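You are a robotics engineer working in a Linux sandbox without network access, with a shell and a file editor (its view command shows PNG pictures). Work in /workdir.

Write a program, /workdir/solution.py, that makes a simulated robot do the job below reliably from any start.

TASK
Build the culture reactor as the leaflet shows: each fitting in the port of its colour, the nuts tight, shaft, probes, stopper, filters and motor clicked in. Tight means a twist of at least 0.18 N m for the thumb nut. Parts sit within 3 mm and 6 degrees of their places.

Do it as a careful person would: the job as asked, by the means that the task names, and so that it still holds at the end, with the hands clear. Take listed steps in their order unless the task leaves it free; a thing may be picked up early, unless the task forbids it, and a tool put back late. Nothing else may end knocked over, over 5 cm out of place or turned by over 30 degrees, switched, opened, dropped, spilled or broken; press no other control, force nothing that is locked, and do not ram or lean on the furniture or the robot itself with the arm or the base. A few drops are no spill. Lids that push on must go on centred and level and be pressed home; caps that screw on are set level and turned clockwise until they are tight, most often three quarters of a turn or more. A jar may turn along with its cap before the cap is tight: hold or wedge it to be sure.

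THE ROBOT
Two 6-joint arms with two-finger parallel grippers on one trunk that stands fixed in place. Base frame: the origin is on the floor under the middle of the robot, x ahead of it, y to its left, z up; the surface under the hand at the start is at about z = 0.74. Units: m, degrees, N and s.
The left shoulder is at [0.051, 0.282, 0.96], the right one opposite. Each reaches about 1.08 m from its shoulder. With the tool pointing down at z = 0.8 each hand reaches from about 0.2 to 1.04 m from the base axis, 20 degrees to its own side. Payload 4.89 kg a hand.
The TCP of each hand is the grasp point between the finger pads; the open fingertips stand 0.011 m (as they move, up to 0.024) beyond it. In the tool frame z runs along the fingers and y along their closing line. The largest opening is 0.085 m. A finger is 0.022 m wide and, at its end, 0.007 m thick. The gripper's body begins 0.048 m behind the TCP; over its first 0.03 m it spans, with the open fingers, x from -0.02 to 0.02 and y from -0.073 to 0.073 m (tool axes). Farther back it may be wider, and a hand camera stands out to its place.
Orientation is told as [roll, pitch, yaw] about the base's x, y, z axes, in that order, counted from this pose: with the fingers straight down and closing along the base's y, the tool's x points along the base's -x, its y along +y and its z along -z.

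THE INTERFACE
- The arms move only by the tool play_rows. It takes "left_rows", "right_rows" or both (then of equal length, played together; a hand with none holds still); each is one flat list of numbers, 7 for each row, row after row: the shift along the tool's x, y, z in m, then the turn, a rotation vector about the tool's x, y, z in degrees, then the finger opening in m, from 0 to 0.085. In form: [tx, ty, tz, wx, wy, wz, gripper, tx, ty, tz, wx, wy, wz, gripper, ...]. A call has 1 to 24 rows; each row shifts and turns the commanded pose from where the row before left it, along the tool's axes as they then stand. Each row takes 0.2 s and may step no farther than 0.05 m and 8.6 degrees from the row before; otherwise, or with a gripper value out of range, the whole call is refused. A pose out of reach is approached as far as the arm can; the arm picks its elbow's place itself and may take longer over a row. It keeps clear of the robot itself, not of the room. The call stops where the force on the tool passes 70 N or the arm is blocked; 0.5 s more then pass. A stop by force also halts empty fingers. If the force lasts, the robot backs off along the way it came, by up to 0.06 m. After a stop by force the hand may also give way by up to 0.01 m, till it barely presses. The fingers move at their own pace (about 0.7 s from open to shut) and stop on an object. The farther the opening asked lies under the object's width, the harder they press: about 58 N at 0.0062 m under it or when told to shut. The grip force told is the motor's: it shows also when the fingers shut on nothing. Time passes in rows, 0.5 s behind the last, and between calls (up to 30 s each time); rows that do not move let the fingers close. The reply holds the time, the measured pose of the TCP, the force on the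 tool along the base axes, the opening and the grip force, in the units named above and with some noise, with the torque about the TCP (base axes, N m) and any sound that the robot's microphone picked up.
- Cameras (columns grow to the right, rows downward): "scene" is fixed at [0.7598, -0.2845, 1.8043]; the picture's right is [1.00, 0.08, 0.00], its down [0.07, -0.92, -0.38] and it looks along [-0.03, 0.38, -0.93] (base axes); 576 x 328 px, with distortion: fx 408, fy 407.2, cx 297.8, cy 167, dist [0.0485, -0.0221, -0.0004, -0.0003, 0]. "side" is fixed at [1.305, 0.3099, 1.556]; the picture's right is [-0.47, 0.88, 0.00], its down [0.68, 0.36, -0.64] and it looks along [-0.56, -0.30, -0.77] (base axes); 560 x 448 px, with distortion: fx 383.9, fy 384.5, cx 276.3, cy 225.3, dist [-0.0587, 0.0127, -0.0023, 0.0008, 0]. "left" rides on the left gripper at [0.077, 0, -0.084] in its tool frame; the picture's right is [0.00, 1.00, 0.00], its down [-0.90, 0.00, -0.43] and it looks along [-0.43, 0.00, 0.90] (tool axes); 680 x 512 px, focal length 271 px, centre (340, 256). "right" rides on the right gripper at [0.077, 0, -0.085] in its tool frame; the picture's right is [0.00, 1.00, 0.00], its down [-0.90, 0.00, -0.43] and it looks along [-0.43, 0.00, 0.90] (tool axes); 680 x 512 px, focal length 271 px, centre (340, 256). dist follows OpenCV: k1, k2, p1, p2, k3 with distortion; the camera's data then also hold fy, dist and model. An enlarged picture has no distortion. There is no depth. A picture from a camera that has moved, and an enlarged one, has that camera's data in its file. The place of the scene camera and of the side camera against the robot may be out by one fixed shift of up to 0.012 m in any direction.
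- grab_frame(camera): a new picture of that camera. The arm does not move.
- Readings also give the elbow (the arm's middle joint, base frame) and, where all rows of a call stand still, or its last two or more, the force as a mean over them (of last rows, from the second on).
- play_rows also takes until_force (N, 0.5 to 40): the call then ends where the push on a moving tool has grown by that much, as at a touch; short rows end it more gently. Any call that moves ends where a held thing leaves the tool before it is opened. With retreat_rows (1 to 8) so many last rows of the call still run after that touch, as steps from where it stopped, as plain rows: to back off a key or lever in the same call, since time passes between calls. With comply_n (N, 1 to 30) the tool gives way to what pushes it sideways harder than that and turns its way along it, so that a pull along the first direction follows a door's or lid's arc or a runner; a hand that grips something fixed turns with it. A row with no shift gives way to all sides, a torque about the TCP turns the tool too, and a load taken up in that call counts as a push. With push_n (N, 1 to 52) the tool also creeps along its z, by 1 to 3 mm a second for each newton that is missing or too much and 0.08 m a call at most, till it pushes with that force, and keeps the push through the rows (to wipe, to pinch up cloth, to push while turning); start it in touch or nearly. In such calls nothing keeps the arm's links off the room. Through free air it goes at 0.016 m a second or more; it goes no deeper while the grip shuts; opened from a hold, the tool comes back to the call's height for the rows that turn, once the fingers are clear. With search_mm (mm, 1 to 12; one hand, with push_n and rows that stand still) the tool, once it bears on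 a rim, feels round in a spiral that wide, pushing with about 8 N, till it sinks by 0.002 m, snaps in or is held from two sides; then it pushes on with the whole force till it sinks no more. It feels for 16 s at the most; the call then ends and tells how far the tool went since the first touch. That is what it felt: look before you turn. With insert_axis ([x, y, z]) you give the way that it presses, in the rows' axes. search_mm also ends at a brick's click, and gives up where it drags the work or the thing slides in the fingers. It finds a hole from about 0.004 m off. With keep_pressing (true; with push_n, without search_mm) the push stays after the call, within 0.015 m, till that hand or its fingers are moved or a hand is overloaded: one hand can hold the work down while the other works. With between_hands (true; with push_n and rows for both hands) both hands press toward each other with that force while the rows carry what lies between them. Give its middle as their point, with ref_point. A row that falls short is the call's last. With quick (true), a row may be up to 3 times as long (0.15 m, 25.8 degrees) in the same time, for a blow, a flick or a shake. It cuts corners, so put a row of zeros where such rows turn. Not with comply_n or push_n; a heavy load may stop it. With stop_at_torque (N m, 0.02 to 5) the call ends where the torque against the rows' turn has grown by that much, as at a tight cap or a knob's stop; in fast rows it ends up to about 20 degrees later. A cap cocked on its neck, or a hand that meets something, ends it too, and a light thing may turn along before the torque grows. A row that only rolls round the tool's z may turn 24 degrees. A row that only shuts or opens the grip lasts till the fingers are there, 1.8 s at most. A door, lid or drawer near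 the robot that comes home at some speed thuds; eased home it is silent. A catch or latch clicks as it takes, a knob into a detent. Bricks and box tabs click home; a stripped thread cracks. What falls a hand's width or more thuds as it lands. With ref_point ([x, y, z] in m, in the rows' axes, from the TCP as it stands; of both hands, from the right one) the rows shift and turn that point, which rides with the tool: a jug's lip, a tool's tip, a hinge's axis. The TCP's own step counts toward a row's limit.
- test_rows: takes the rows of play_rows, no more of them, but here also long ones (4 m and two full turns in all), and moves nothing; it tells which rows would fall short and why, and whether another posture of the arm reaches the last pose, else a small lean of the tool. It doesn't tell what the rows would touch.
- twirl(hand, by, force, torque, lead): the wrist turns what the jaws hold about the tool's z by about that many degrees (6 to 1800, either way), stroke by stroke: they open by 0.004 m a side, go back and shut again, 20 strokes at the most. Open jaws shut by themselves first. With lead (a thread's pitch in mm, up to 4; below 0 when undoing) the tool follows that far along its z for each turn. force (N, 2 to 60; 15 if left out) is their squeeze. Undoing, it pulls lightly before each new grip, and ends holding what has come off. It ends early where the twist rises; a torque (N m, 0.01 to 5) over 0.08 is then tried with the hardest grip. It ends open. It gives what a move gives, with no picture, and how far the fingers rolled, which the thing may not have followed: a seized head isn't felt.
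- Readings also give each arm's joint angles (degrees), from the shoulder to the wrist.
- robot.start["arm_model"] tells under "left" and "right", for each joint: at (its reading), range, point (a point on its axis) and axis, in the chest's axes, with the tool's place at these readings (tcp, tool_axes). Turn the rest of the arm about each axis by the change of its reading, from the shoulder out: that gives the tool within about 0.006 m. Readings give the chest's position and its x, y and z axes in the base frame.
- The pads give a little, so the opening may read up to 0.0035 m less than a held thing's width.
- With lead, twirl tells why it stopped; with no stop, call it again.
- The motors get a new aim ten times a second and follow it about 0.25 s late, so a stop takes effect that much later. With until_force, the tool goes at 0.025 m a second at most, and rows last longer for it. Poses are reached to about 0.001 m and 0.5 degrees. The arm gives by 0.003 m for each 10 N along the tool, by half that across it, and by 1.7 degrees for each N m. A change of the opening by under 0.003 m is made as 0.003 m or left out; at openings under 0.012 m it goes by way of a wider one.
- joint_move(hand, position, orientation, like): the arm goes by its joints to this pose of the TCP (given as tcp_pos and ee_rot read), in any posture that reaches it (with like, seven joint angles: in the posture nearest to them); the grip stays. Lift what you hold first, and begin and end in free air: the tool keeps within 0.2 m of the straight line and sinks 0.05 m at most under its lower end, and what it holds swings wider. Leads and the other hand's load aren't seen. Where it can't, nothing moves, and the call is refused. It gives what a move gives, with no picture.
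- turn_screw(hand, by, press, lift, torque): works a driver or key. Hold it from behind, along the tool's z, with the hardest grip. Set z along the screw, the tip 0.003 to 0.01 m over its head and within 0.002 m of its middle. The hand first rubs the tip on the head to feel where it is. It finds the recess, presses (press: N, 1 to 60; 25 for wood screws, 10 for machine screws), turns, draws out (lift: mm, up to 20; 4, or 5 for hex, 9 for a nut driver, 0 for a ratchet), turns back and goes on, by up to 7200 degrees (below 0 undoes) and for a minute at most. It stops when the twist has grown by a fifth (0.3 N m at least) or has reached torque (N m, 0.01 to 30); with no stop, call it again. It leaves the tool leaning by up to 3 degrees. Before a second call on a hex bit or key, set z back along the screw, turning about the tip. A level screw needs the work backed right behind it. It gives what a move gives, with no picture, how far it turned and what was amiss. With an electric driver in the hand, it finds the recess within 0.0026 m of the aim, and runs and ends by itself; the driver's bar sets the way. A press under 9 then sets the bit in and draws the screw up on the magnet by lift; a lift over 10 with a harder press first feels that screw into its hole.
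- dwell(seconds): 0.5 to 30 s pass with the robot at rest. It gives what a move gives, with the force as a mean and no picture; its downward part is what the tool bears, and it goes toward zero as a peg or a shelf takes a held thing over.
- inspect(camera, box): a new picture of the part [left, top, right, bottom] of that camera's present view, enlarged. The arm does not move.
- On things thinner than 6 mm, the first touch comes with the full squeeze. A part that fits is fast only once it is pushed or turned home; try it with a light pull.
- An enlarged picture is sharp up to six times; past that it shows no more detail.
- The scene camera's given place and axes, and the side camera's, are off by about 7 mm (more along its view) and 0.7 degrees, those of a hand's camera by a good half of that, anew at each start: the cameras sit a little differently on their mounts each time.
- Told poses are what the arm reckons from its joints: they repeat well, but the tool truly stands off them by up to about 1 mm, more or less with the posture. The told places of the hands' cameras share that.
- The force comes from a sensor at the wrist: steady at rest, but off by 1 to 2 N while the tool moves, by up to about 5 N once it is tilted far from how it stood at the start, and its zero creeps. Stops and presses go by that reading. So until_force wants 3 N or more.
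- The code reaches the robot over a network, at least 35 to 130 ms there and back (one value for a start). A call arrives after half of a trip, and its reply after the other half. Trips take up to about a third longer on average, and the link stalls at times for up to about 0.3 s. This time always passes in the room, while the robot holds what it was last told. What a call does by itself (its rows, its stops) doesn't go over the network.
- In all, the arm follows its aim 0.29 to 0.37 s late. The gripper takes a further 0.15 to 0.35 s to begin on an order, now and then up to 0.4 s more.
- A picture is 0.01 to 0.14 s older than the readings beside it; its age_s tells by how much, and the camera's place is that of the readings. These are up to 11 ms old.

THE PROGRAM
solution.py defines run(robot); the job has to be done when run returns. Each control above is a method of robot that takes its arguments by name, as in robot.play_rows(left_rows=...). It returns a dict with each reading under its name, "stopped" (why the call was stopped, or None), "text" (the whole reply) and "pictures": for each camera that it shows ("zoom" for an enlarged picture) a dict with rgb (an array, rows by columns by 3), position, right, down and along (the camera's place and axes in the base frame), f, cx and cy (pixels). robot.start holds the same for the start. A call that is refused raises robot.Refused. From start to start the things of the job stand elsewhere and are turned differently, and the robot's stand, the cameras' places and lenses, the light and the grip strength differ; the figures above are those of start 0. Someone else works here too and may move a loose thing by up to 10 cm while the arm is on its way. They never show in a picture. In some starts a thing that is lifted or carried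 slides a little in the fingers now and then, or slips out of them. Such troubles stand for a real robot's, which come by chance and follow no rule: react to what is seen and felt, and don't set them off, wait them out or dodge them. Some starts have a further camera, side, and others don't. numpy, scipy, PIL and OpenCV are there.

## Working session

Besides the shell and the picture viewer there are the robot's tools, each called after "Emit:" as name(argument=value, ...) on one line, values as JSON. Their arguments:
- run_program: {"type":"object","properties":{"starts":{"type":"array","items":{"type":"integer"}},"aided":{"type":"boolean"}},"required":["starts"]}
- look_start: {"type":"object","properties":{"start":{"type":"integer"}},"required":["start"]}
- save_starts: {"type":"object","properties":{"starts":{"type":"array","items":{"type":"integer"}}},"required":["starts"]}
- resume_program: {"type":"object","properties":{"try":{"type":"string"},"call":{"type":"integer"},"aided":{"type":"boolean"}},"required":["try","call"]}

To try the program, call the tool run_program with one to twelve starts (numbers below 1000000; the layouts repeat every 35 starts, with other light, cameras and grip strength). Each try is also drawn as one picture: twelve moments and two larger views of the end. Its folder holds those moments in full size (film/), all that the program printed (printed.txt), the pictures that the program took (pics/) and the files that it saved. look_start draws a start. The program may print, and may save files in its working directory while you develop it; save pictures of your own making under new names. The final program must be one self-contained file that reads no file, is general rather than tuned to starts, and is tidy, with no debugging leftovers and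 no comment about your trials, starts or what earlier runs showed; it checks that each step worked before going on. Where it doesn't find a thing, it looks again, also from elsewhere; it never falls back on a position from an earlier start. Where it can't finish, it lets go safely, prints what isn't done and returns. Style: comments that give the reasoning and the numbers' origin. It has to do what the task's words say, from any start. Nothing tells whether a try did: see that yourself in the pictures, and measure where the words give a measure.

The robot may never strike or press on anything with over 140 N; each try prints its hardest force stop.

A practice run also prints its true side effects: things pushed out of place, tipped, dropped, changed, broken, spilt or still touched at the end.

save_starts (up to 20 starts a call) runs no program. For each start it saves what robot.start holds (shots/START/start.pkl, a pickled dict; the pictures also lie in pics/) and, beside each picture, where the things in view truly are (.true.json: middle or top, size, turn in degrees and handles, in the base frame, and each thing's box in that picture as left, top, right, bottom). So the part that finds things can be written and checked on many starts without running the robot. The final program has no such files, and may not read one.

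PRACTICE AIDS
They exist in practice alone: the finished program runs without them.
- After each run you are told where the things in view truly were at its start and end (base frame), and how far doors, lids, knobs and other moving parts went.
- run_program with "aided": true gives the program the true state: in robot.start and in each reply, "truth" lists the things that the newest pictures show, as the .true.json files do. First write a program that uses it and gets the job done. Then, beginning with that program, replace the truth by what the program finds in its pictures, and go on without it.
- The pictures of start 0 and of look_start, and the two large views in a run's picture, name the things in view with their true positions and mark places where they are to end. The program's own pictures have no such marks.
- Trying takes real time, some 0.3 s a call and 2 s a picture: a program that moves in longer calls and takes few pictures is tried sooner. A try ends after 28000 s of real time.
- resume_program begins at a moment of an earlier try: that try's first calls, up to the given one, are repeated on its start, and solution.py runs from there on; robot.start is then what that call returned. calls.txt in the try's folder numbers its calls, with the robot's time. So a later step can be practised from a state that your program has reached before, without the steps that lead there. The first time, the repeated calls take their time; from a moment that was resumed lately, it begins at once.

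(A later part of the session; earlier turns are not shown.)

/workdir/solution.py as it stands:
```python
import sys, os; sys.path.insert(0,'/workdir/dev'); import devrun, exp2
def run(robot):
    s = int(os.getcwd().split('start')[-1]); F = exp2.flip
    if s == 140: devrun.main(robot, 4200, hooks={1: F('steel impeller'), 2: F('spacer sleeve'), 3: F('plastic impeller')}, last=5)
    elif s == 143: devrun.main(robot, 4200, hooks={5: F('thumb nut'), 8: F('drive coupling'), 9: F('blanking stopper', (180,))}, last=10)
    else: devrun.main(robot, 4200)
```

```bash
cd /workdir/dev; cat ../tmp/t7a.txt ../tmp/t7b.txt | cut -c1-330
```

```text
0 left cpu 28 rows 1753 head  30 | MOVE thumb l 12 | blank 30 | filte 30 | filte 30 | MOVE motor l 60
1 left cpu 36 rows 2067 draw [-110.0, 90.0, 0.0] ['thumb nut', 'motor'] | MOVE thumb l 0 | draw [-110.0, 90.0, 0.0] ['motor'] | MOVE motor l 90 | draw [-110.0, 90.0, 0.0] [] | stirr 12 | head  38 | blank 52 | oxyge 12 | air p 12 | filte 38 | MOVE filte l 90 | filte 52 | MOVE motor l 60
2 left cpu 41 rows 2039 draw [-30.0, 20.0, 0.0] ['blanking stopper'] | MOVE blank l 105 | draw [-30.0, 20.0, 0.0] [] | head  12 | MOVE thumb l 22 | MOVE blank l 90 | blank 45 | filte 52 | filte 30 | MOVE motor l 60
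3 left cpu 35 rows 1890 head  22 | MOVE blank l 105 | blank 52 | filte 30 | MOVE filte l 90 | filte 30 | MOVE motor l 60
4 left cpu 35 rows 2309 draw [-80.0, 70.0, 0.0] ['thumb nut'] | MOVE thumb l 0 | draw [-80.0, 70.0, 0.0] [] | stirr 12 | MOVE plast r 22 | head  45 | MOVE thumb l 12 | MOVE drive r 12 | blank 30 | oxyge 12 | air p 12 | filte 52 | filte 60 | MOVE motor l 60
5 left cpu 83 rows 2103 draw [-70.0, 10.0, 0.0] ['plastic impeller'] | MOVE plast l 0 | draw [-70.0, 10.0, 0.0] [] | head  38 | blank 30 | filte 30 | MOVE filte l 90 | filte 52 | MOVE motor r 105 | MOVE motor l 60
6 right cpu 37 rows 2008 MOVE plast r 22 | head  22 | MOVE thumb r 12 | MOVE blank r 90 | blank 30 | filte 45 | MOVE filte r 90 | filte 30 | MOVE motor r 60
7 left cpu 23 rows 1781 MOVE steel l 12 | blank 30 | filte 30 | filte 30 | MOVE motor l 60
8 left cpu 18 rows 1829 head  22 | MOVE thumb l 12 | MOVE thumb l 45 | blank 30 | filte 30 | filte 38 | MOVE motor l 60
9 left cpu 34 rows 1894 MOVE steel l 12 | head  38 | MOVE blank l 90 | blank 30 | MOVE filte l 90 | filte 30 | MOVE motor l 60
10 left cpu 29 rows 1849 draw [-30.0, 30.0, 0.0] ['motor'] | MOVE motor l 90 | draw [-30.0, 30.0, 0.0] [] | stirr 12 | MOVE steel l 12 | head  22 | blank 30 | oxyge 12 | air p 12 | filte 30 | filte 30 | MOVE motor l 60
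11 left cpu 31 rows 1984 draw [-50.0, 30.0, 0.0] ['steel impeller'] | MOVE steel l 0 | draw [-50.0, 30.0, 0.0] [] | MOVE plast l 30 | head  30 | blank 38 | filte 30 | MOVE filte l 105 | filte 30 | MOVE motor r 60
12 left cpu 39 rows 1866 stirr 22 | MOVE thumb l 22 | MOVE blank l 90 | blank 60 | tempe 12 | oxyge 12 | air p 12 | filte 60 | filte 60 | MOVE motor l 60
13 left cpu 119 rows 2081 draw cut off blanking stopper | MOVE blank l 90 | head  38 | MOVE thumb l 12 | MOVE blank l 90 | blank 60 | filte 30 | filte 38 | MOVE motor l 105 | MOVE motor l 60
14 left cpu 28 rows 1886 draw [-20.0, 10.0, 0.0] [] | head  12 | blank 30 | filte 30 | MOVE filte l 90 | filte 30 | MOVE motor l 60
15 left cpu 37 rows 2031 draw [-120.0, 50.0, 0.0] ['steel impeller'] | MOVE steel l 0 | draw [-120.0, 50.0, 0.0] [] | head  30 | MOVE drive r 0 | blank 52 | oxyge 12 | air p 12 | filte 38 | filte 60 | MOVE motor l 60
16 right cpu 52 rows 2152 MOVE space r 12 | head  22 | MOVE thumb r 12 | MOVE thumb r 12 | MOVE thumb r 38 | MOVE blank r 90 | blank 30 | MOVE filte r 90 | filte 45 | MOVE filte r 90 | filte 30 | MOVE motor r 60
17 left cpu 35 rows 2138 draw [-80.0, 100.0, 0.0] [] | stirr 12 | MOVE space l 22 | head  45 | MOVE thumb l 12 | MOVE thumb l 12 | blank 60 | oxyge 12 | air p 12 | MOVE filte l 105 | filte 45 | MOVE filte l 105 | filte 45 | MOVE motor l 60
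18 left cpu 68 rows 2004 draw [-50.0, 50.0, 0.0] ['plastic impeller', 'thumb nut'] | MOVE plast l 0 | draw [-50.0, 50.0, 0.0] ['thumb nut'] | MOVE thumb l 0 | draw [-50.0, 50.0, 0.0] [] | draw cut off filter | stirr 12 | head  30 | blank 30 | oxyge 22 | vent  12 | air p 12 | filte 30 | filte 60 | MOVE motor l 60
19 left cpu 32 rows 1979 draw [-110.0, 20.0, 0.0] ['spacer sleeve', 'thumb nut'] | MOVE space l 0 | draw [-110.0, 20.0, 0.0] ['thumb nut'] | MOVE thumb l 0 | draw [-110.0, 20.0, 0.0] [] | stirr 12 | head  30 | blank 45 | oxyge 12 | air p 12 | filte 45 | MOVE filte l 90 | filte 38 | MOVE motor l 60
20 left cpu 30 rows 1815 draw [-20.0, 0.0, 0.0] [] | head  12 | MOVE thumb l 12 | blank 30 | filte 38 | MOVE filte l 90 | filte 60 | MOVE motor l 60
21 left cpu 40 rows 2257 draw [-60.0, 50.0, 0.0] ['steel impeller', 'thumb nut'] | MOVE steel l 0 | draw [-60.0, 50.0, 0.0] ['thumb nut'] | MOVE thumb l 0 | draw [-60.0, 50.0, 0.0] [] | MOVE head  l 38 | MOVE thumb l 12 | MOVE blank r 90 | blank 38 | filte 30 | filte 52 | MOVE motor l 60
22 right cpu 130 rows 2146 draw cut off filter | MOVE plast r 22 | head  22 | MOVE thumb l 22 | blank 60 | filte 45 | filte 30 | MOVE motor r 90 | MOVE motor r 60
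23 left cpu 107 rows 1921 draw [-30.0, -10.0, -0.0] [] | MOVE steel l 12 | head  22 | blank 30 | filte 30 | filte 30 | MOVE motor l 105 | MOVE motor l 60
24 right cpu 42 rows 2056 MOVE steel r 12 | MOVE plast r 12 | MOVE head  l 30 | MOVE thumb r 22 | blank 45 | filte 45 | MOVE filte r 90 | filte 30 | MOVE motor r 60
25 right cpu 35 rows 2169 MOVE head  l 38 | MOVE thumb r 22 | MOVE thumb l 0 | blank 60 | MOVE filte r 90 | filte 45 | filte 30 | MOVE motor r 60
26 left cpu 33 rows 2030 draw [-50.0, 90.0, 0.0] ['blanking stopper'] | MOVE blank l 90 | draw [-50.0, 90.0, 0.0] [] | stirr 12 | head  12 | MOVE thumb l 12 | blank 45 | oxyge 22 | acidi 12 | vent  12 | air p 12 | filte 30 | filte 52 | MOVE motor l 60
27 left cpu 86 rows 2241 draw [-20.0, 0.0, 0.0] [] | draw cut off filter | MOVE steel l 12 | head  22 | MOVE drive r 22 | MOVE blank r 90 | blank 38 | MOVE filte l 90 | filte 30 | MOVE filte l 90 | filte 30 | MOVE motor l 60
28 left cpu 26 rows 1926 draw [-50.0, 40.0, 0.0] ['thumb nut'] | MOVE thumb l 0 | draw [-50.0, 40.0, 0.0] [] | stirr 12 | head  12 | blank 30 | oxyge 12 | air p 12 | filte 45 | filte 45 | MOVE motor r 60
29 left cpu 72 rows 1869 draw cut off blanking stopper | MOVE plast l 12 | head  12 | blank 52 | filte 45 | filte 30 | MOVE motor l 60
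30 left cpu 79 rows 2016 head  12 | MOVE drive l 22 | MOVE blank l 105 | blank 45 | filte 30 | filte 30 | MOVE motor r 90 | MOVE motor l 60
31 left cpu 56 rows 2203 draw [-70.0, 110.0, 0.0] ['steel impeller'] | MOVE steel l 0 | draw [-70.0, 110.0, 0.0] [] | draw cut off thumb nut | MOVE thumb l 45 | draw cut off filter | stirr 22 | MOVE space l 12 | head  45 | MOVE blank l 90 | blank 30 | tempe 12 | oxyge 22 | acidi 12 | vent  12 | air p 22 | filte 30 | filte 30 | M
32 left cpu 24 rows 1781 blank 38 | filte 52 | filte 45 | MOVE motor l 60
33 left cpu 49 rows 2134 draw [-70.0, 20.0, 0.0] ['steel impeller', 'spacer sleeve'] | MOVE steel l 0 | draw [-70.0, 20.0, 0.0] ['spacer sleeve'] | MOVE space l 0 | draw [-70.0, 20.0, 0.0] [] | head  30 | MOVE thumb l 22 | MOVE drive l 12 | MOVE blank l 90 | blank 60 | filte 45 | MOVE filte l 90 | filte 30 | MOVE motor l 60
```

```bash
cd /workdir/dev; tail -1 ../tmp/t7b.txt | cut -c1-300; grep -cE "FAIL|TROUBLE|Traceback" ../tmp/t7a.txt ../tmp/t7b.txt; cat build.py; cat head.txt; ./py build.py; cd ..; wc solution.py; grep -nE "log\(|# dev|mm\(|dm\(" solution.py | head; python -m pyflakes solution.py 2>&1 | head; cd /tmp && python -c "
import importlib.util as u; s=u.spec_from_file_location('s','/workdir/solution.py'); m=u.module_from_spec(s); s.loader.exec_module(m); print('ok')"; sed -n 1,45p /workdir/solution.py | tail -22
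```

```text
34 left cpu 37 rows 1871 head  12 | MOVE thumb l 12 | MOVE blank l 90 | blank 30 | filte 30 | filte 30 | MOVE motor l 60
../tmp/t7a.txt:0
../tmp/t7b.txt:0
"""concatenates the modules into solution.py"""
import re, sys
HEAD = open('/workdir/dev/head.txt').read()
parts = []
for name in 'p1_kin p2_world p3_vision p4_arm p5_survey p6_hand p7_job'.split():
    lines = [l for l in open('/workdir/dev/%s.py' % name).read().split('\n') if not l.endswith('# dev') and not re.match(r'from p\d_', l)]
    parts.append('\n'.join(lines).strip('\n'))
text = HEAD + '\n\n\n'.join(parts) + '\n'
text = re.sub(r'\n{4,}', '\n\n\n', text)
assert not re.search(r'\blog\(\'|\bmm\(|\bdm\(', text)
compile(text, 'solution.py', 'exec')
open(sys.argv[1] if sys.argv[1:] else '/workdir/solution.py', 'w').write(text); print(text.count('\n'), 'lines, longest', max(map(len, text.split('\n'))))
"""Builds the culture reactor in the order of its leaflet.

The program keeps a model of everything on the bench. It finds the things by fitting their outlines to pictures of
the hand cameras, and plans each grasp and move against the model. One arm builds; the other only hands over what
lies out of reach. Each part is measured before it is gripped, again in the fingers and once more in its seat, and
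whatever has been moved or has slipped is looked for anew.
"""
2437 lines, longest 140
  2437  17004 132222 solution.py
735:        logs = np.log(cv2.GaussianBlur(self.rgb, (0, 0), 1).astype(np.float32) + 8)
python3.13: No module named pyflakes
ok
# ---------------------------------------------------------------- poses
# A pose is a 4 x 4 matrix; a stack of them is a path.

def pose(position=(0, 0, 0), rotation=np.eye(3)):
    T = np.eye(4)
    T[:3, :3], T[:3, 3] = rotation, position
    return T


def turn(axis, degrees):
    return Rotation.from_rotvec(np.radians(degrees) * unit(axis)).as_matrix()


def unit(v):
    v = np.asarray(v, float)
    return v / np.maximum(np.linalg.norm(v, axis=-1, keepdims=True), 1e-12)


def heading(degrees):
    return np.array([math.cos(math.radians(degrees)), math.sin(math.radians(degrees)), 0.0])
```

Emit:
run_program(starts=[169,170,172,173,174,175,176,179,182,188,194,197])

```text
start 169: the program ran to its end; ended at 1252 s after 707 calls; force stops 0; side effects: none; picture: runs/042_start169/film.png
truly, at the start (base frame, m): reactor base middle [0.784, 0.177, 0.806], turned -128.0 degrees; steel impeller middle [0.813, 0.432, 0.75], turned -124.0 degrees; spacer sleeve middle [0.902, 0.498, 0.75], turned 165.0 degrees; plastic impeller middle [0.918, 0.005, 0.75], turned -109.0 degrees; drive coupling middle [0.563, -0.082, 0.749], turned 130.0 degrees; head plate middle [0.986, 0.26, 0.752], turned -131.0 degrees; air pipe middle [0.694, -0.063, 0.804], turned -136.0 degrees; vent condenser middle [0.694, 0.003, 0.787], turned -136.0 degrees; stirrer shaft middle [0.661, -0.095, 0.804], turned -136.0 degrees; thumb nut middle [0.802, 0.354, 0.749], turned -72.0 degrees; thumb nut middle [0.885, 0.411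, 0.749], turned -5.0 degrees; thumb nut middle [0.571, 0.182, 0.749], turned -172.0 degrees; acidity probe middle [0.661, -0.029, 0.799], turned -136.0 degrees; oxygen probe middle [0.727, -0.032, 0.799], turned -136.0 degrees; temperature probe middle [0.628, -0.06, 0.794], turned -136.0 degrees; blanking stopper middle [0.606, -0.009, 0.749], turned -56.0 degrees
truly, at the end (base frame, m): reactor base middle [0.784, 0.177, 0.806], turned -128.0 degrees; steel impeller middle [0.784, 0.177, 0.795], turned -143.0 degrees; spacer sleeve middle [0.784, 0.176, 0.814], turned 135.0 degrees; plastic impeller middle [0.783, 0.173, 0.834], turned -108.0 degrees; drive coupling middle [0.784, 0.176, 0.883], turned 153.0 degrees; head plate middle [0.795, 0.168, 0.862], turned -128.0 degrees; air pipe middle [0.807, 0.205, 0.848], turned -89.0 degrees; vent condenser middle [0.771, 0.209, 0.866], turned -87.0 degrees; stirrer shaft middle [0.784, 0.177, 0.828], turned -118.0 degrees; thumb nut middle [0.788, 0.251, 0.865], turned -114.0 degrees; thumb nut middle [0.713, 0.155, 0.865], turned -55.0 degrees; thumb nut middle [0.842, 0.131, 0.865], turned 150.0 degrees; acidity probe middle [0.763, 0.148, 0.848], turned 152.0 degrees; oxygen probe middle [0.798, 0.143, 0.848], turned -56.0 degrees; temperature probe middle [0.82, 0.172, 0.853], turned -17.0 degrees; blanking stopper middle [0.749, 0.181, 0.866], turned 137.0 degrees
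The reactor is built.

start 170: the program ran to its end; ended at 1556 s after 870 calls; force stops 0; side effects: none; picture: runs/042_start170/film.png
truly, at the start (base frame, m): reactor base middle [0.804, 0.11, 0.806], turned -138.0 degrees; steel impeller middle [0.662, 0.164, 0.75], turned 48.0 degrees; spacer sleeve middle [0.854, 0.293, 0.75], turned -13.0 degrees; plastic impeller middle [0.747, 0.336, 0.75], turned 73.0 degrees; drive coupling middle [0.81, -0.218, 0.749], turned 169.0 degrees; head plate middle [1.0, 0.278, 0.752], turned 130.0 degrees; air pipe middle [0.715, -0.08, 0.804], turned -126.0 degrees; vent condenser middle [0.703, -0.014, 0.787], turned -126.0 degrees; stirrer shaft middle [0.688, -0.117, 0.804], turned -126.0 degrees; thumb nut middle [0.798, 0.305, 0.749], turned 11.0 degrees; thumb nut middle [0.856, 0.368, 0.749], turned -30.0 degrees; thumb nut middle [0.718, 0.217, 0.749], turned -110.0 degrees; acidity probe middle [0.676, -0.051, 0.799], turned -126.0 degrees; oxygen probe middle [0.742, -0.042, 0.799], turned -126.0 degrees; temperature probe middle [0.649, -0.089, 0.794], turned -126.0 degrees; blanking stopper middle [0.858, -0.038, 0.749], turned -81.0 degrees
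truly, at the end (base frame, m): reactor base middle [0.804, 0.11, 0.806], turned -138.0 degrees; steel impeller middle [0.804, 0.11, 0.795], turned 36.0 degrees; spacer sleeve middle [0.804, 0.109, 0.814], turned -21.0 degrees; plastic impeller middle [0.807, 0.112, 0.834], turned 51.0 degrees; drive coupling middle [0.805, 0.109, 0.883], turned -180.0 degrees; head plate middle [0.813, 0.1, 0.862], turned -138.0 degrees; air pipe middle [0.831, 0.133, 0.848], turned -69.0 degrees; vent condenser middle [0.797, 0.145, 0.866], turned -28.0 degrees; stirrer shaft middle [0.804, 0.11, 0.828], turned -108.0 degrees; thumb nut middle [0.821, 0.182, 0.865], turned -29.0 degrees; thumb nut middle [0.731, 0.101, 0.865], turned -83.0 degrees; thumb nut middle [0.854, 0.054, 0.865], turned -157.0 degrees; acidity probe middle [0.777, 0.086, 0.848], turned 151.0 degrees; oxygen probe middle [0.812, 0.074, 0.848], turned -60.0 degrees; temperature probe middle [0.838, 0.098, 0.853], turned -69.0 degrees; blanking stopper middle [0.77, 0.121, 0.866], turned 144.0 degrees
motor, attempt 1: the motor is not where it was
motor, attempt 2: the motor is not where it was
The reactor is built.

start 172: the program ran to its end; ended at 1133 s after 682 calls; force stops 0; side effects: none; picture: runs/042_start172/film.png
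truly, at the start (base frame, m): reactor base middle [0.803, 0.209, 0.806], turned -135.0 degrees; steel impeller middle [0.807, 0.421, 0.75], turned -79.0 degrees; spacer sleeve middle [0.679, 0.296, 0.75], turned 141.0 degrees; plastic impeller middle [0.462, 0.121, 0.75], turned -38.0 degrees; drive coupling middle [0.597, -0.061, 0.749], turned 142.0 degrees; head plate middle [0.971, 0.341, 0.752], turned -134.0 degrees; air pipe middle [0.697, 0.007, 0.804], turned -126.0 degrees; vent condenser middle [0.685, 0.073, 0.787], turned -126.0 degrees; stirrer shaft middle [0.67, -0.03, 0.804], turned -126.0 degrees; thumb nut middle [0.948, 0.491, 0.749], turned -2.0 degrees; thumb nut middle [0.884, 0.502, 0.749], turned -154.0 degrees; thumb nut middle [0.638, 0.274, 0.749], turned 62.0 degrees; acidity probe middle [0.658, 0.035, 0.799], turned -126.0 degrees; oxygen probe middle [0.724, 0.045, 0.799], turned -126.0 degrees; temperature probe middle [0.631, -0.002, 0.794], turned -126.0 degrees; blanking stopper middle [0.474, 0.054, 0.749], turned -51.0 degrees
truly, at the end (base frame, m): reactor base middle [0.802, 0.208, 0.806], turned -135.0 degrees; steel impeller middle [0.803, 0.208, 0.795], turned -109.0 degrees; spacer sleeve middle [0.802, 0.208, 0.814], turned 135.0 degrees; plastic impeller middle [0.806, 0.207, 0.834], turned -26.0 degrees; drive coupling middle [0.803, 0.208, 0.883], turned 167.0 degrees; head plate middle [0.812, 0.199, 0.862], turned -135.0 degrees; air pipe middle [0.829, 0.233, 0.848], turned -76.0 degrees; vent condenser middle [0.794, 0.243, 0.866], turned 165.0 degrees; stirrer shaft middle [0.802, 0.208, 0.828], turned -105.0 degrees; thumb nut middle [0.73, 0.195, 0.865], turned -52.0 degrees; thumb nut middle [0.815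, 0.281, 0.865], turned 148.0 degrees; thumb nut middle [0.855, 0.156, 0.865], turned 8.0 degrees; acidity probe middle [0.778, 0.183, 0.848], turned 155.0 degrees; oxygen probe middle [0.812, 0.173, 0.848], turned -56.0 degrees; temperature probe middle [0.838, 0.199, 0.853], turned -86.0 degrees; blanking stopper middle [0.768, 0.217, 0.866], turned 132.0 degrees
The reactor is built.

start 173: the program ran to its end; ended at 1341 s after 785 calls; force stops 0; side effects: none; picture: runs/042_start173/film.png
truly, at the start (base frame, m): reactor base middle [0.911, 0.208, 0.806], turned -116.0 degrees; steel impeller middle [0.783, 0.33, 0.75], turned -123.0 degrees; spacer sleeve middle [0.734, 0.257, 0.75], turned -155.0 degrees; plastic impeller middle [0.836, 0.379, 0.75], turned 40.0 degrees; drive coupling middle [0.821, -0.129, 0.749], turned -28.0 degrees; head plate middle [1.059, 0.518, 0.752], turned 21.0 degrees; air pipe middle [0.815, -0.004, 0.804], turned -120.0 degrees; vent condenser middle [0.796, 0.06, 0.787], turned -120.0 degrees; stirrer shaft middle [0.793, -0.044, 0.804], turned -120.0 degrees; thumb nut middle [0.652, 0.348, 0.749], turned 35.0 degrees; thumb nut middle [1.061, 0.317, 0.749], turned 64.0 degrees; thumb nut middle [0.941, 0.419, 0.749], turned 93.0 degrees; acidity probe middle [0.774, 0.02, 0.799], turned -120.0 degrees; oxygen probe middle [0.838, 0.036, 0.799], turned -120.0 degrees; temperature probe middle [0.751, -0.02, 0.794], turned -120.0 degrees; blanking stopper middle [0.628, 0.271, 0.749], turned -126.0 degrees
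truly, at the end (base frame, m): reactor base middle [0.845, 0.227, 0.806], turned -115.0 degrees; steel impeller middle [0.845, 0.228, 0.795], turned -130.0 degrees; spacer sleeve middle [0.846, 0.227, 0.814], turned -147.0 degrees; plastic impeller middle [0.848, 0.229, 0.834], turned 24.0 degrees; drive coupling middle [0.845, 0.227, 0.883], turned -1.0 degrees; head plate middle [0.857, 0.221, 0.862], turned -115.0 degrees; air pipe middle [0.86, 0.26, 0.848], turned -77.0 degrees; vent condenser middle [0.825, 0.256, 0.866], turned -76.0 degrees; stirrer shaft middle [0.845, 0.227, 0.828], turned -96.0 degrees; thumb nut middle [0.912, 0.196, 0.865], turned -20.0 degrees; thumb nut middle [0.781, 0.191, 0.865], turned 14.0 degrees; thumb nut middle [0.832, 0.3, 0.865], turned 50.0 degrees; acidity probe middle [0.83, 0.194, 0.848], turned 164.0 degrees; oxygen probe middle [0.866, 0.197, 0.848], turned -35.0 degrees; temperature probe middle [0.881, 0.23, 0.853], turned -64.0 degrees; blanking stopper middle [0.809, 0.224, 0.866], turned -177.0 degrees
The reactor is built.

start 174: the program ran to its end; ended at 1330 s after 782 calls; force stops 0; side effects: none; picture: runs/042_start174/film.png
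truly, at the start (base frame, m): reactor base middle [0.816, 0.159, 0.806], turned 53.0 degrees; steel impeller middle [0.682, 0.391, 0.75], turned -8.0 degrees; spacer sleeve middle [0.567, 0.186, 0.75], turned 95.0 degrees; plastic impeller middle [0.746, 0.323, 0.75], turned 94.0 degrees; drive coupling middle [0.503, -0.114, 0.749], turned 26.0 degrees; head plate middle [0.977, 0.351, 0.752], turned -177.0 degrees; air pipe middle [0.699, 0.015, 0.804], turned -135.0 degrees; vent condenser middle [0.698, 0.081, 0.787], turned -135.0 degrees; stirrer shaft middle [0.667, -0.018, 0.804], turned -135.0 degrees; thumb nut middle [0.669, 0.252, 0.749], turned -103.0 degrees; thumb nut middle [0.813, 0.494, 0.749], turned 117.0 degrees; thumb nut middle [0.981, 0.57, 0.749], turned 95.0 degrees; acidity probe middle [0.665, 0.049, 0.799], turned -135.0 degrees; oxygen probe middle [0.732, 0.048, 0.799], turned -135.0 degrees; temperature probe middle [0.633, 0.016, 0.794], turned -135.0 degrees; blanking stopper middle [0.675, -0.115, 0.749], turned -28.0 degrees
truly, at the end (base frame, m): reactor base middle [0.816, 0.159, 0.806], turned 53.0 degrees; steel impeller middle [0.815, 0.159, 0.795], turned -38.0 degrees; spacer sleeve middle [0.816, 0.159, 0.814], turned 109.0 degrees; plastic impeller middle [0.816, 0.163, 0.834], turned 83.0 degrees; drive coupling middle [0.816, 0.159, 0.883], turned 59.0 degrees; head plate middle [0.805, 0.167, 0.862], turned 53.0 degrees; air pipe middle [0.794, 0.131, 0.848], turned 93.0 degrees; vent condenser middle [0.829, 0.126, 0.866], turned -95.0 degrees; stirrer shaft middle [0.816, 0.159, 0.828], turned -117.0 degrees; thumb nut middle [0.756, 0.204, 0.865], turned -157.0 degrees; thumb nut middle [0.813, 0.085,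 0.865], turned 50.0 degrees; thumb nut middle [0.886, 0.182, 0.865], turned 27.0 degrees; acidity probe middle [0.837, 0.188, 0.848], turned 152.0 degrees; oxygen probe middle [0.801, 0.192, 0.848], turned -47.0 degrees; temperature probe middle [0.78, 0.164, 0.853], turned -27.0 degrees; blanking stopper middle [0.851, 0.155, 0.866], turned 52.0 degrees
head plate, attempt 1: the head plate is not where it was
The reactor is built.

start 175: the program ran to its end; ended at 1231 s after 712 calls; force stops 0; side effects: none; picture: runs/042_start175/film.png
truly, at the start (base frame, m): reactor base middle [0.712, 0.087, 0.806], turned -1.0 degrees; steel impeller middle [0.74, -0.07, 0.75], turned -89.0 degrees; spacer sleeve middle [0.83, 0.215, 0.75], turned 26.0 degrees; plastic impeller middle [0.528, 0.193, 0.75], turned 4.0 degrees; drive coupling middle [0.512, -0.107, 0.749], turned 177.0 degrees; head plate middle [1.033, 0.065, 0.752], turned -116.0 degrees; air pipe middle [0.467, -0.042, 0.804], turned -173.0 degrees; vent condenser middle [0.507, 0.011, 0.787], turned -173.0 degrees; stirrer shaft middle [0.422, -0.048, 0.804], turned -173.0 degrees; thumb nut middle [0.648, 0.232, 0.749], turned -79.0 degrees; thumb nut middle [0.911, 0.295, 0.749], turned -115.0 degrees; thumb nut middle [0.744, 0.214, 0.749], turned 106.0 degrees; acidity probe middle [0.461, 0.005, 0.799], turned -173.0 degrees; oxygen probe middle [0.513, -0.036, 0.799], turned -173.0 degrees; temperature probe middle [0.415, -0.001, 0.794], turned -173.0 degrees; blanking stopper middle [0.28, -0.067, 0.749], turned -132.0 degrees
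truly, at the end (base frame, m): reactor base middle [0.711, 0.086, 0.806], turned -2.0 degrees; steel impeller middle [0.711, 0.086, 0.795], turned -84.0 degrees; spacer sleeve middle [0.712, 0.086, 0.814], turned 5.0 degrees; plastic impeller middle [0.715, 0.086, 0.834], turned -2.0 degrees; drive coupling middle [0.712, 0.086, 0.883], turned -170.0 degrees; head plate middle [0.713, 0.099, 0.862], turned -2.0 degrees; air pipe middle [0.676, 0.088, 0.848], turned -133.0 degrees; vent condenser middle [0.693, 0.055, 0.866], turned 119.0 degrees; stirrer shaft middle [0.711, 0.086, 0.828], turned -153.0 degrees; thumb nut middle [0.714, 0.16, 0.865], turned -126.0 degrees; thumb nut middle [0.771, 0.042, 0.865], turned 179.0 degrees; thumb nut middle [0.649, 0.046, 0.865], turned 68.0 degrees; acidity probe middle [0.748, 0.085, 0.848], turned 114.0 degrees; oxygen probe middle [0.731, 0.117, 0.848], turned -179.0 degrees; temperature probe middle [0.695, 0.118, 0.853], turned -132.0 degrees; blanking stopper middle [0.729, 0.054, 0.866], turned -85.0 degrees
The reactor is built.

start 176: the program ran to its end; ended at 1110 s after 639 calls; force stops 0; side effects: none; picture: runs/042_start176/film.png
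truly, at the start (base frame, m): reactor base middle [0.922, 0.058, 0.806], turned -131.0 degrees; steel impeller middle [0.805, 0.38, 0.75], turned 133.0 degrees; spacer sleeve middle [0.728, 0.228, 0.75], turned -129.0 degrees; plastic impeller middle [0.608, 0.029, 0.75], turned -80.0 degrees; drive coupling middle [0.629, 0.215, 0.749], turned -161.0 degrees; head plate middle [1.063, 0.184, 0.752], turned 130.0 degrees; air pipe middle [0.797, -0.076, 0.804], turned -139.0 degrees; vent condenser middle [0.8, -0.01, 0.787], turned -139.0 degrees; stirrer shaft middle [0.763, -0.107, 0.804], turned -139.0 degrees; thumb nut middle [0.886, 0.292, 0.749], turned 101.0 degrees; thumb nut middle [0.848, 0.26, 0.749], turned -50.0 degrees; thumb nut middle [0.629, 0.12, 0.749], turned -70.0 degrees; acidity probe middle [0.765, -0.04, 0.799], turned -139.0 degrees; oxygen probe middle [0.832, -0.046, 0.799], turned -139.0 degrees; temperature probe middle [0.731, -0.071, 0.794], turned -139.0 degrees; blanking stopper middle [0.537, -0.181, 0.749], turned -97.0 degrees
truly, at the end (base frame, m): reactor base middle [0.81, 0.139, 0.806], turned -129.0 degrees; steel impeller middle [0.811, 0.139, 0.795], turned 117.0 degrees; spacer sleeve middle [0.81, 0.139, 0.814], turned -127.0 degrees; plastic impeller middle [0.812, 0.136, 0.834], turned -68.0 degrees; drive coupling middle [0.629, 0.215, 0.749], turned -161.0 degrees; head plate middle [0.821, 0.131, 0.862], turned -129.0 degrees; air pipe middle [0.797, -0.076, 0.804], turned -139.0 degrees; vent condenser middle [0.8, -0.01, 0.787], turned -139.0 degrees; stirrer shaft middle [0.81, 0.139, 0.828], turned -116.0 degrees; thumb nut middle [0.886, 0.292, 0.749], turned 101.0 degrees; thumb nut middle [0.944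, 0.385, 0.749], turned -39.0 degrees; thumb nut middle [0.868, 0.093, 0.871], turned -74.0 degrees; acidity probe middle [0.765, -0.04, 0.799], turned -139.0 degrees; oxygen probe middle [0.832, -0.046, 0.799], turned -139.0 degrees; temperature probe middle [0.731, -0.071, 0.794], turned -139.0 degrees; blanking stopper middle [0.537, -0.181, 0.749], turned -97.0 degrees
thumb nut, attempt 1: the fingers met something on their way to the thumb nut
thumb nut, attempt 2: 'base'
thumb nut, attempt 3: 'base'
thumb nut, attempt 4: 'base'
thumb nut, attempt 5: 'base'
thumb nut, attempt 6: 'base'
thumb nut, attempt 7: 'base'
thumb nut, attempt 8: 'base'
Stopped: the thumb nut could not be fitted. Not fitted: thumb nut, thumb nut, thumb nut, drive coupling, blanking stopper, temperature probe, oxygen probe, acidity probe, vent condenser, air pipe, filter, filter, motor

start 179: the program ran to its end; ended at 1777 s after 995 calls; force stops 0; side effects: none; picture: runs/042_start179/film.png
truly, at the start (base frame, m): reactor base middle [0.888, 0.058, 0.806], turned 133.0 degrees; steel impeller middle [0.615, 0.091, 0.75], turned 9.0 degrees; spacer sleeve middle [0.939, 0.242, 0.75], turned 25.0 degrees; plastic impeller middle [0.967, -0.075, 0.75], turned 180.0 degrees; drive coupling middle [0.972, -0.195, 0.749], turned -47.0 degrees; head plate middle [1.107, 0.273, 0.752], turned 28.0 degrees; air pipe middle [0.768, -0.163, 0.804], turned -136.0 degrees; vent condenser middle [0.768, -0.096, 0.787], turned -136.0 degrees; stirrer shaft middle [0.735, -0.194, 0.804], turned -136.0 degrees; thumb nut middle [0.69, 0.086, 0.749], turned 126.0 degrees; thumb nut middle [0.782, 0.197, 0.749], turned -55.0 degrees; thumb nut middle [0.7, 0.206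, 0.749], turned 140.0 degrees; acidity probe middle [0.735, -0.128, 0.799], turned -136.0 degrees; oxygen probe middle [0.801, -0.131, 0.799], turned -136.0 degrees; temperature probe middle [0.701, -0.16, 0.794], turned -136.0 degrees; blanking stopper middle [0.515, 0.051, 0.749], turned -146.0 degrees
truly, at the end (base frame, m): reactor base middle [0.808, 0.131, 0.806], turned 131.0 degrees; steel impeller middle [0.809, 0.131, 0.795], turned 32.0 degrees; spacer sleeve middle [0.809, 0.131, 0.814], turned 10.0 degrees; plastic impeller middle [0.806, 0.129, 0.834], turned -142.0 degrees; drive coupling middle [0.809, 0.131, 0.883], turned -7.0 degrees; head plate middle [0.799, 0.123, 0.862], turned 131.0 degrees; air pipe middle [0.833, 0.104, 0.848], turned -149.0 degrees; vent condenser middle [0.844, 0.138, 0.866], turned -69.0 degrees; stirrer shaft middle [0.808, 0.131, 0.828], turned -112.0 degrees; thumb nut middle [0.88, 0.113, 0.865], turned 121.0 degrees; thumb nut middle [0.801, 0.205, 0.865], turned -81.0 degrees; thumb nut middle [0.752, 0.083, 0.865], turned 84.0 degrees; acidity probe middle [0.785, 0.159, 0.848], turned 161.0 degrees; oxygen probe middle [0.773, 0.125, 0.848], turned 99.0 degrees; temperature probe middle [0.797, 0.098, 0.853], turned -139.0 degrees; blanking stopper middle [0.82, 0.166, 0.866], turned 108.0 degrees
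steel impeller, attempt 1: the steel impeller is not where it was
thumb nut, attempt 1: the thumb nut slipped out of the fingers
The reactor is built.

start 182: the program ran to its end; ended at 1291 s after 765 calls; force stops 0; side effects: none; picture: runs/042_start182/film.png
truly, at the start (base frame, m): reactor base middle [0.818, 0.192, 0.806], turned -133.0 degrees; steel impeller middle [0.993, 0.495, 0.75], turned 62.0 degrees; spacer sleeve middle [0.841, 0.363, 0.75], turned -4.0 degrees; plastic impeller middle [0.713, 0.405, 0.75], turned 87.0 degrees; drive coupling middle [0.53, 0.229, 0.749], turned 12.0 degrees; head plate middle [0.966, 0.319, 0.752], turned -128.0 degrees; air pipe middle [0.721, 0.026, 0.804], turned -128.0 degrees; vent condenser middle [0.712, 0.092, 0.787], turned -128.0 degrees; stirrer shaft middle [0.693, -0.01, 0.804], turned -128.0 degrees; thumb nut middle [0.728, 0.331, 0.749], turned -33.0 degrees; thumb nut middle [0.926, 0.479, 0.749], turned 138.0 degrees; thumb nut middle [0.787, 0.414, 0.749], turned 116.0 degrees; acidity probe middle [0.684, 0.056, 0.799], turned -128.0 degrees; oxygen probe middle [0.75, 0.062, 0.799], turned -128.0 degrees; temperature probe middle [0.655, 0.02, 0.794], turned -128.0 degrees; blanking stopper middle [0.551, 0.171, 0.749], turned 146.0 degrees
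truly, at the end (base frame, m): reactor base middle [0.817, 0.192, 0.806], turned -134.0 degrees; steel impeller middle [0.818, 0.192, 0.795], turned 49.0 degrees; spacer sleeve middle [0.817, 0.192, 0.814], turned -28.0 degrees; plastic impeller middle [0.819, 0.195, 0.834], turned 66.0 degrees; drive coupling middle [0.818, 0.192, 0.883], turned 13.0 degrees; head plate middle [0.827, 0.182, 0.862], turned -134.0 degrees; air pipe middle [0.843, 0.217, 0.848], turned -86.0 degrees; vent condenser middle [0.808, 0.226, 0.866], turned -82.0 degrees; stirrer shaft middle [0.817, 0.192, 0.828], turned -113.0 degrees; thumb nut middle [0.871, 0.141, 0.865], turned -84.0 degrees; thumb nut middle [0.745, 0.177, 0.865], turned 86.0 degrees; thumb nut middle [0.828, 0.265, 0.865], turned 67.0 degrees; acidity probe middle [0.793, 0.166, 0.848], turned 157.0 degrees; oxygen probe middle [0.828, 0.157, 0.848], turned -54.0 degrees; temperature probe middle [0.853, 0.183, 0.853], turned -72.0 degrees; blanking stopper middle [0.783, 0.2, 0.866], turned -172.0 degrees
drive coupling, attempt 1: the drive coupling is not where it was
The reactor is built.

start 188: the program ran to its end; ended at 1423 s after 829 calls; force stops 0; side effects: none; picture: runs/042_start188/film.png
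truly, at the start (base frame, m): reactor base middle [0.792, 0.122, 0.806], turned 134.0 degrees; steel impeller middle [0.786, 0.326, 0.75], turned -59.0 degrees; spacer sleeve middle [0.75, 0.402, 0.75], turned 158.0 degrees; plastic impeller middle [0.652, 0.198, 0.75], turned -109.0 degrees; drive coupling middle [0.579, 0.137, 0.749], turned 61.0 degrees; head plate middle [1.081, 0.326, 0.752], turned 50.0 degrees; air pipe middle [0.74, -0.095, 0.804], turned -133.0 degrees; vent condenser middle [0.736, -0.028, 0.787], turned -133.0 degrees; stirrer shaft middle [0.708, -0.129, 0.804], turned -133.0 degrees; thumb nut middle [0.945, 0.365, 0.749], turned 132.0 degrees; thumb nut middle [0.859, 0.33, 0.749], turned 131.0 degrees; thumb nut middle [1.004, 0.416, 0.749], turned -74.0 degrees; acidity probe middle [0.704, -0.062, 0.799], turned -133.0 degrees; oxygen probe middle [0.771, -0.061, 0.799], turned -133.0 degrees; temperature probe middle [0.673, -0.096, 0.794], turned -133.0 degrees; blanking stopper middle [0.96, 0.105, 0.749], turned 29.0 degrees
truly, at the end (base frame, m): reactor base middle [0.792, 0.122, 0.806], turned 134.0 degrees; steel impeller middle [0.793, 0.122, 0.795], turned -84.0 degrees; spacer sleeve middle [0.792, 0.122, 0.814], turned 143.0 degrees; plastic impeller middle [0.791, 0.119, 0.834], turned -116.0 degrees; drive coupling middle [0.792, 0.122, 0.883], turned 65.0 degrees; head plate middle [0.783, 0.112, 0.862], turned 134.0 degrees; air pipe middle [0.818, 0.096, 0.848], turned -86.0 degrees; vent condenser middle [0.828, 0.13, 0.866], turned -65.0 degrees; stirrer shaft middle [0.792, 0.122, 0.828], turned -116.0 degrees; thumb nut middle [0.865, 0.108, 0.865], turned 83.0 degrees; thumb nut middle [0.739, 0.07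, 0.865], turned 82.0 degrees; thumb nut middle [0.781, 0.195, 0.865], turned -122.0 degrees; acidity probe middle [0.768, 0.147, 0.848], turned 155.0 degrees; oxygen probe middle [0.758, 0.113, 0.848], turned 136.0 degrees; temperature probe middle [0.783, 0.087, 0.853], turned -125.0 degrees; blanking stopper middle [0.802, 0.156, 0.866], turned 102.0 degrees
spacer sleeve, attempt 1: the spacer sleeve is not where it was
The reactor is built.

start 194: the program ran to its end; ended at 1466 s after 852 calls; force stops 0; side effects: none; picture: runs/042_start194/film.png
truly, at the start (base frame, m): reactor base middle [0.926, 0.126, 0.806], turned 138.0 degrees; steel impeller middle [0.681, 0.091, 0.75], turned -87.0 degrees; spacer sleeve middle [0.821, 0.275, 0.75], turned -42.0 degrees; plastic impeller middle [0.724, 0.229, 0.75], turned -145.0 degrees; drive coupling middle [0.633, -0.216, 0.749], turned -40.0 degrees; head plate middle [1.087, 0.347, 0.752], turned -138.0 degrees; air pipe middle [0.822, -0.067, 0.804], turned -115.0 degrees; vent condenser middle [0.798, -0.005, 0.787], turned -115.0 degrees; stirrer shaft middle [0.803, -0.109, 0.804], turned -115.0 degrees; thumb nut middle [0.732, 0.142, 0.749], turned -6.0 degrees; thumb nut middle [0.955, 0.458, 0.749], turned 46.0 degrees; thumb nut middle [0.882, 0.299, 0.749], turned 117.0 degrees; acidity probe middle [0.778, -0.047, 0.799], turned -115.0 degrees; oxygen probe middle [0.841, -0.025, 0.799], turned -115.0 degrees; temperature probe middle [0.759, -0.089, 0.794], turned -115.0 degrees; blanking stopper middle [0.598, 0.145, 0.749], turned 77.0 degrees
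truly, at the end (base frame, m): reactor base middle [0.829, 0.144, 0.806], turned 134.0 degrees; steel impeller middle [0.83, 0.145, 0.795], turned -70.0 degrees; spacer sleeve middle [0.83, 0.145, 0.814], turned -39.0 degrees; plastic impeller middle [0.827, 0.142, 0.834], turned -146.0 degrees; drive coupling middle [0.829, 0.144, 0.883], turned -15.0 degrees; head plate middle [0.82, 0.135, 0.862], turned 133.0 degrees; air pipe middle [0.854, 0.118, 0.848], turned -116.0 degrees; vent condenser middle [0.865, 0.152, 0.866], turned -48.0 degrees; stirrer shaft middle [0.829, 0.144, 0.828], turned -95.0 degrees; thumb nut middle [0.776, 0.093, 0.865], turned -45.0 degrees; thumb nut middle [0.902, 0.13, 0.865], turned -8.0 degrees; thumb nut middle [0.818, 0.218, 0.865], turned 75.0 degrees; acidity probe middle [0.805, 0.171, 0.848], turned -177.0 degrees; oxygen probe middle [0.794, 0.136, 0.848], turned 143.0 degrees; temperature probe middle [0.819, 0.11, 0.853], turned -117.0 degrees; blanking stopper middle [0.84, 0.179, 0.866], turned 137.0 degrees
head plate, attempt 1: the head plate slipped out of the fingers
The reactor is built.

start 197: the program ran to its end; ended at 1477 s after 778 calls; force stops 0; side effects: none; picture: runs/042_start197/film.png
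truly, at the start (base frame, m): reactor base middle [0.787, -0.085, 0.806], turned -178.0 degrees; steel impeller middle [0.602, -0.232, 0.75], turned 95.0 degrees; spacer sleeve middle [0.557, 0.028, 0.75], turned -114.0 degrees; plastic impeller middle [0.903, 0.101, 0.75], turned -172.0 degrees; drive coupling middle [0.636, 0.105, 0.749], turned -142.0 degrees; head plate middle [1.006, -0.124, 0.752], turned -1.0 degrees; air pipe middle [0.562, -0.156, 0.804], turned 171.0 degrees; vent condenser middle [0.615, -0.116, 0.787], turned 171.0 degrees; stirrer shaft middle [0.516, -0.149, 0.804], turned 171.0 degrees; thumb nut middle [0.741, 0.048, 0.749], turned 164.0 degrees; thumb nut middle [0.724, 0.108, 0.749], turned -49.0 degrees; thumb nut middle [0.975, 0.089, 0.749], turned 176.0 degrees; acidity probe middle [0.569, -0.109, 0.799], turned 171.0 degrees; oxygen probe middle [0.607, -0.163, 0.799], turned 171.0 degrees; temperature probe middle [0.524, -0.101, 0.794], turned 171.0 degrees; blanking stopper middle [0.666, 0.061, 0.749], turned 110.0 degrees
truly, at the end (base frame, m): reactor base middle [0.787, -0.085, 0.806], turned -178.0 degrees; steel impeller middle [0.787, -0.085, 0.795], turned 96.0 degrees; spacer sleeve middle [0.787, -0.085, 0.814], turned -128.0 degrees; plastic impeller middle [0.784, -0.084, 0.834], turned 172.0 degrees; drive coupling middle [0.787, -0.085, 0.883], turned -158.0 degrees; head plate middle [0.788, -0.099, 0.862], turned -177.0 degrees; air pipe middle [0.823, -0.084, 0.848], turned -139.0 degrees; vent condenser middle [0.804, -0.054, 0.866], turned -128.0 degrees; stirrer shaft middle [0.787, -0.085, 0.828], turned 174.0 degrees; thumb nut middle [0.79, -0.159, 0.865], turned 101.0 degrees; thumb nut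 middle [0.846, -0.04, 0.865], turned -83.0 degrees; thumb nut middle [0.725, -0.045, 0.865], turned 141.0 degrees; acidity probe middle [0.751, -0.087, 0.848], turned 113.0 degrees; oxygen probe middle [0.77, -0.118, 0.848], turned 51.0 degrees; temperature probe middle [0.806, -0.116, 0.853], turned 162.0 degrees; blanking stopper middle [0.768, -0.055, 0.866], turned 156.0 degrees
The reactor is built.
```

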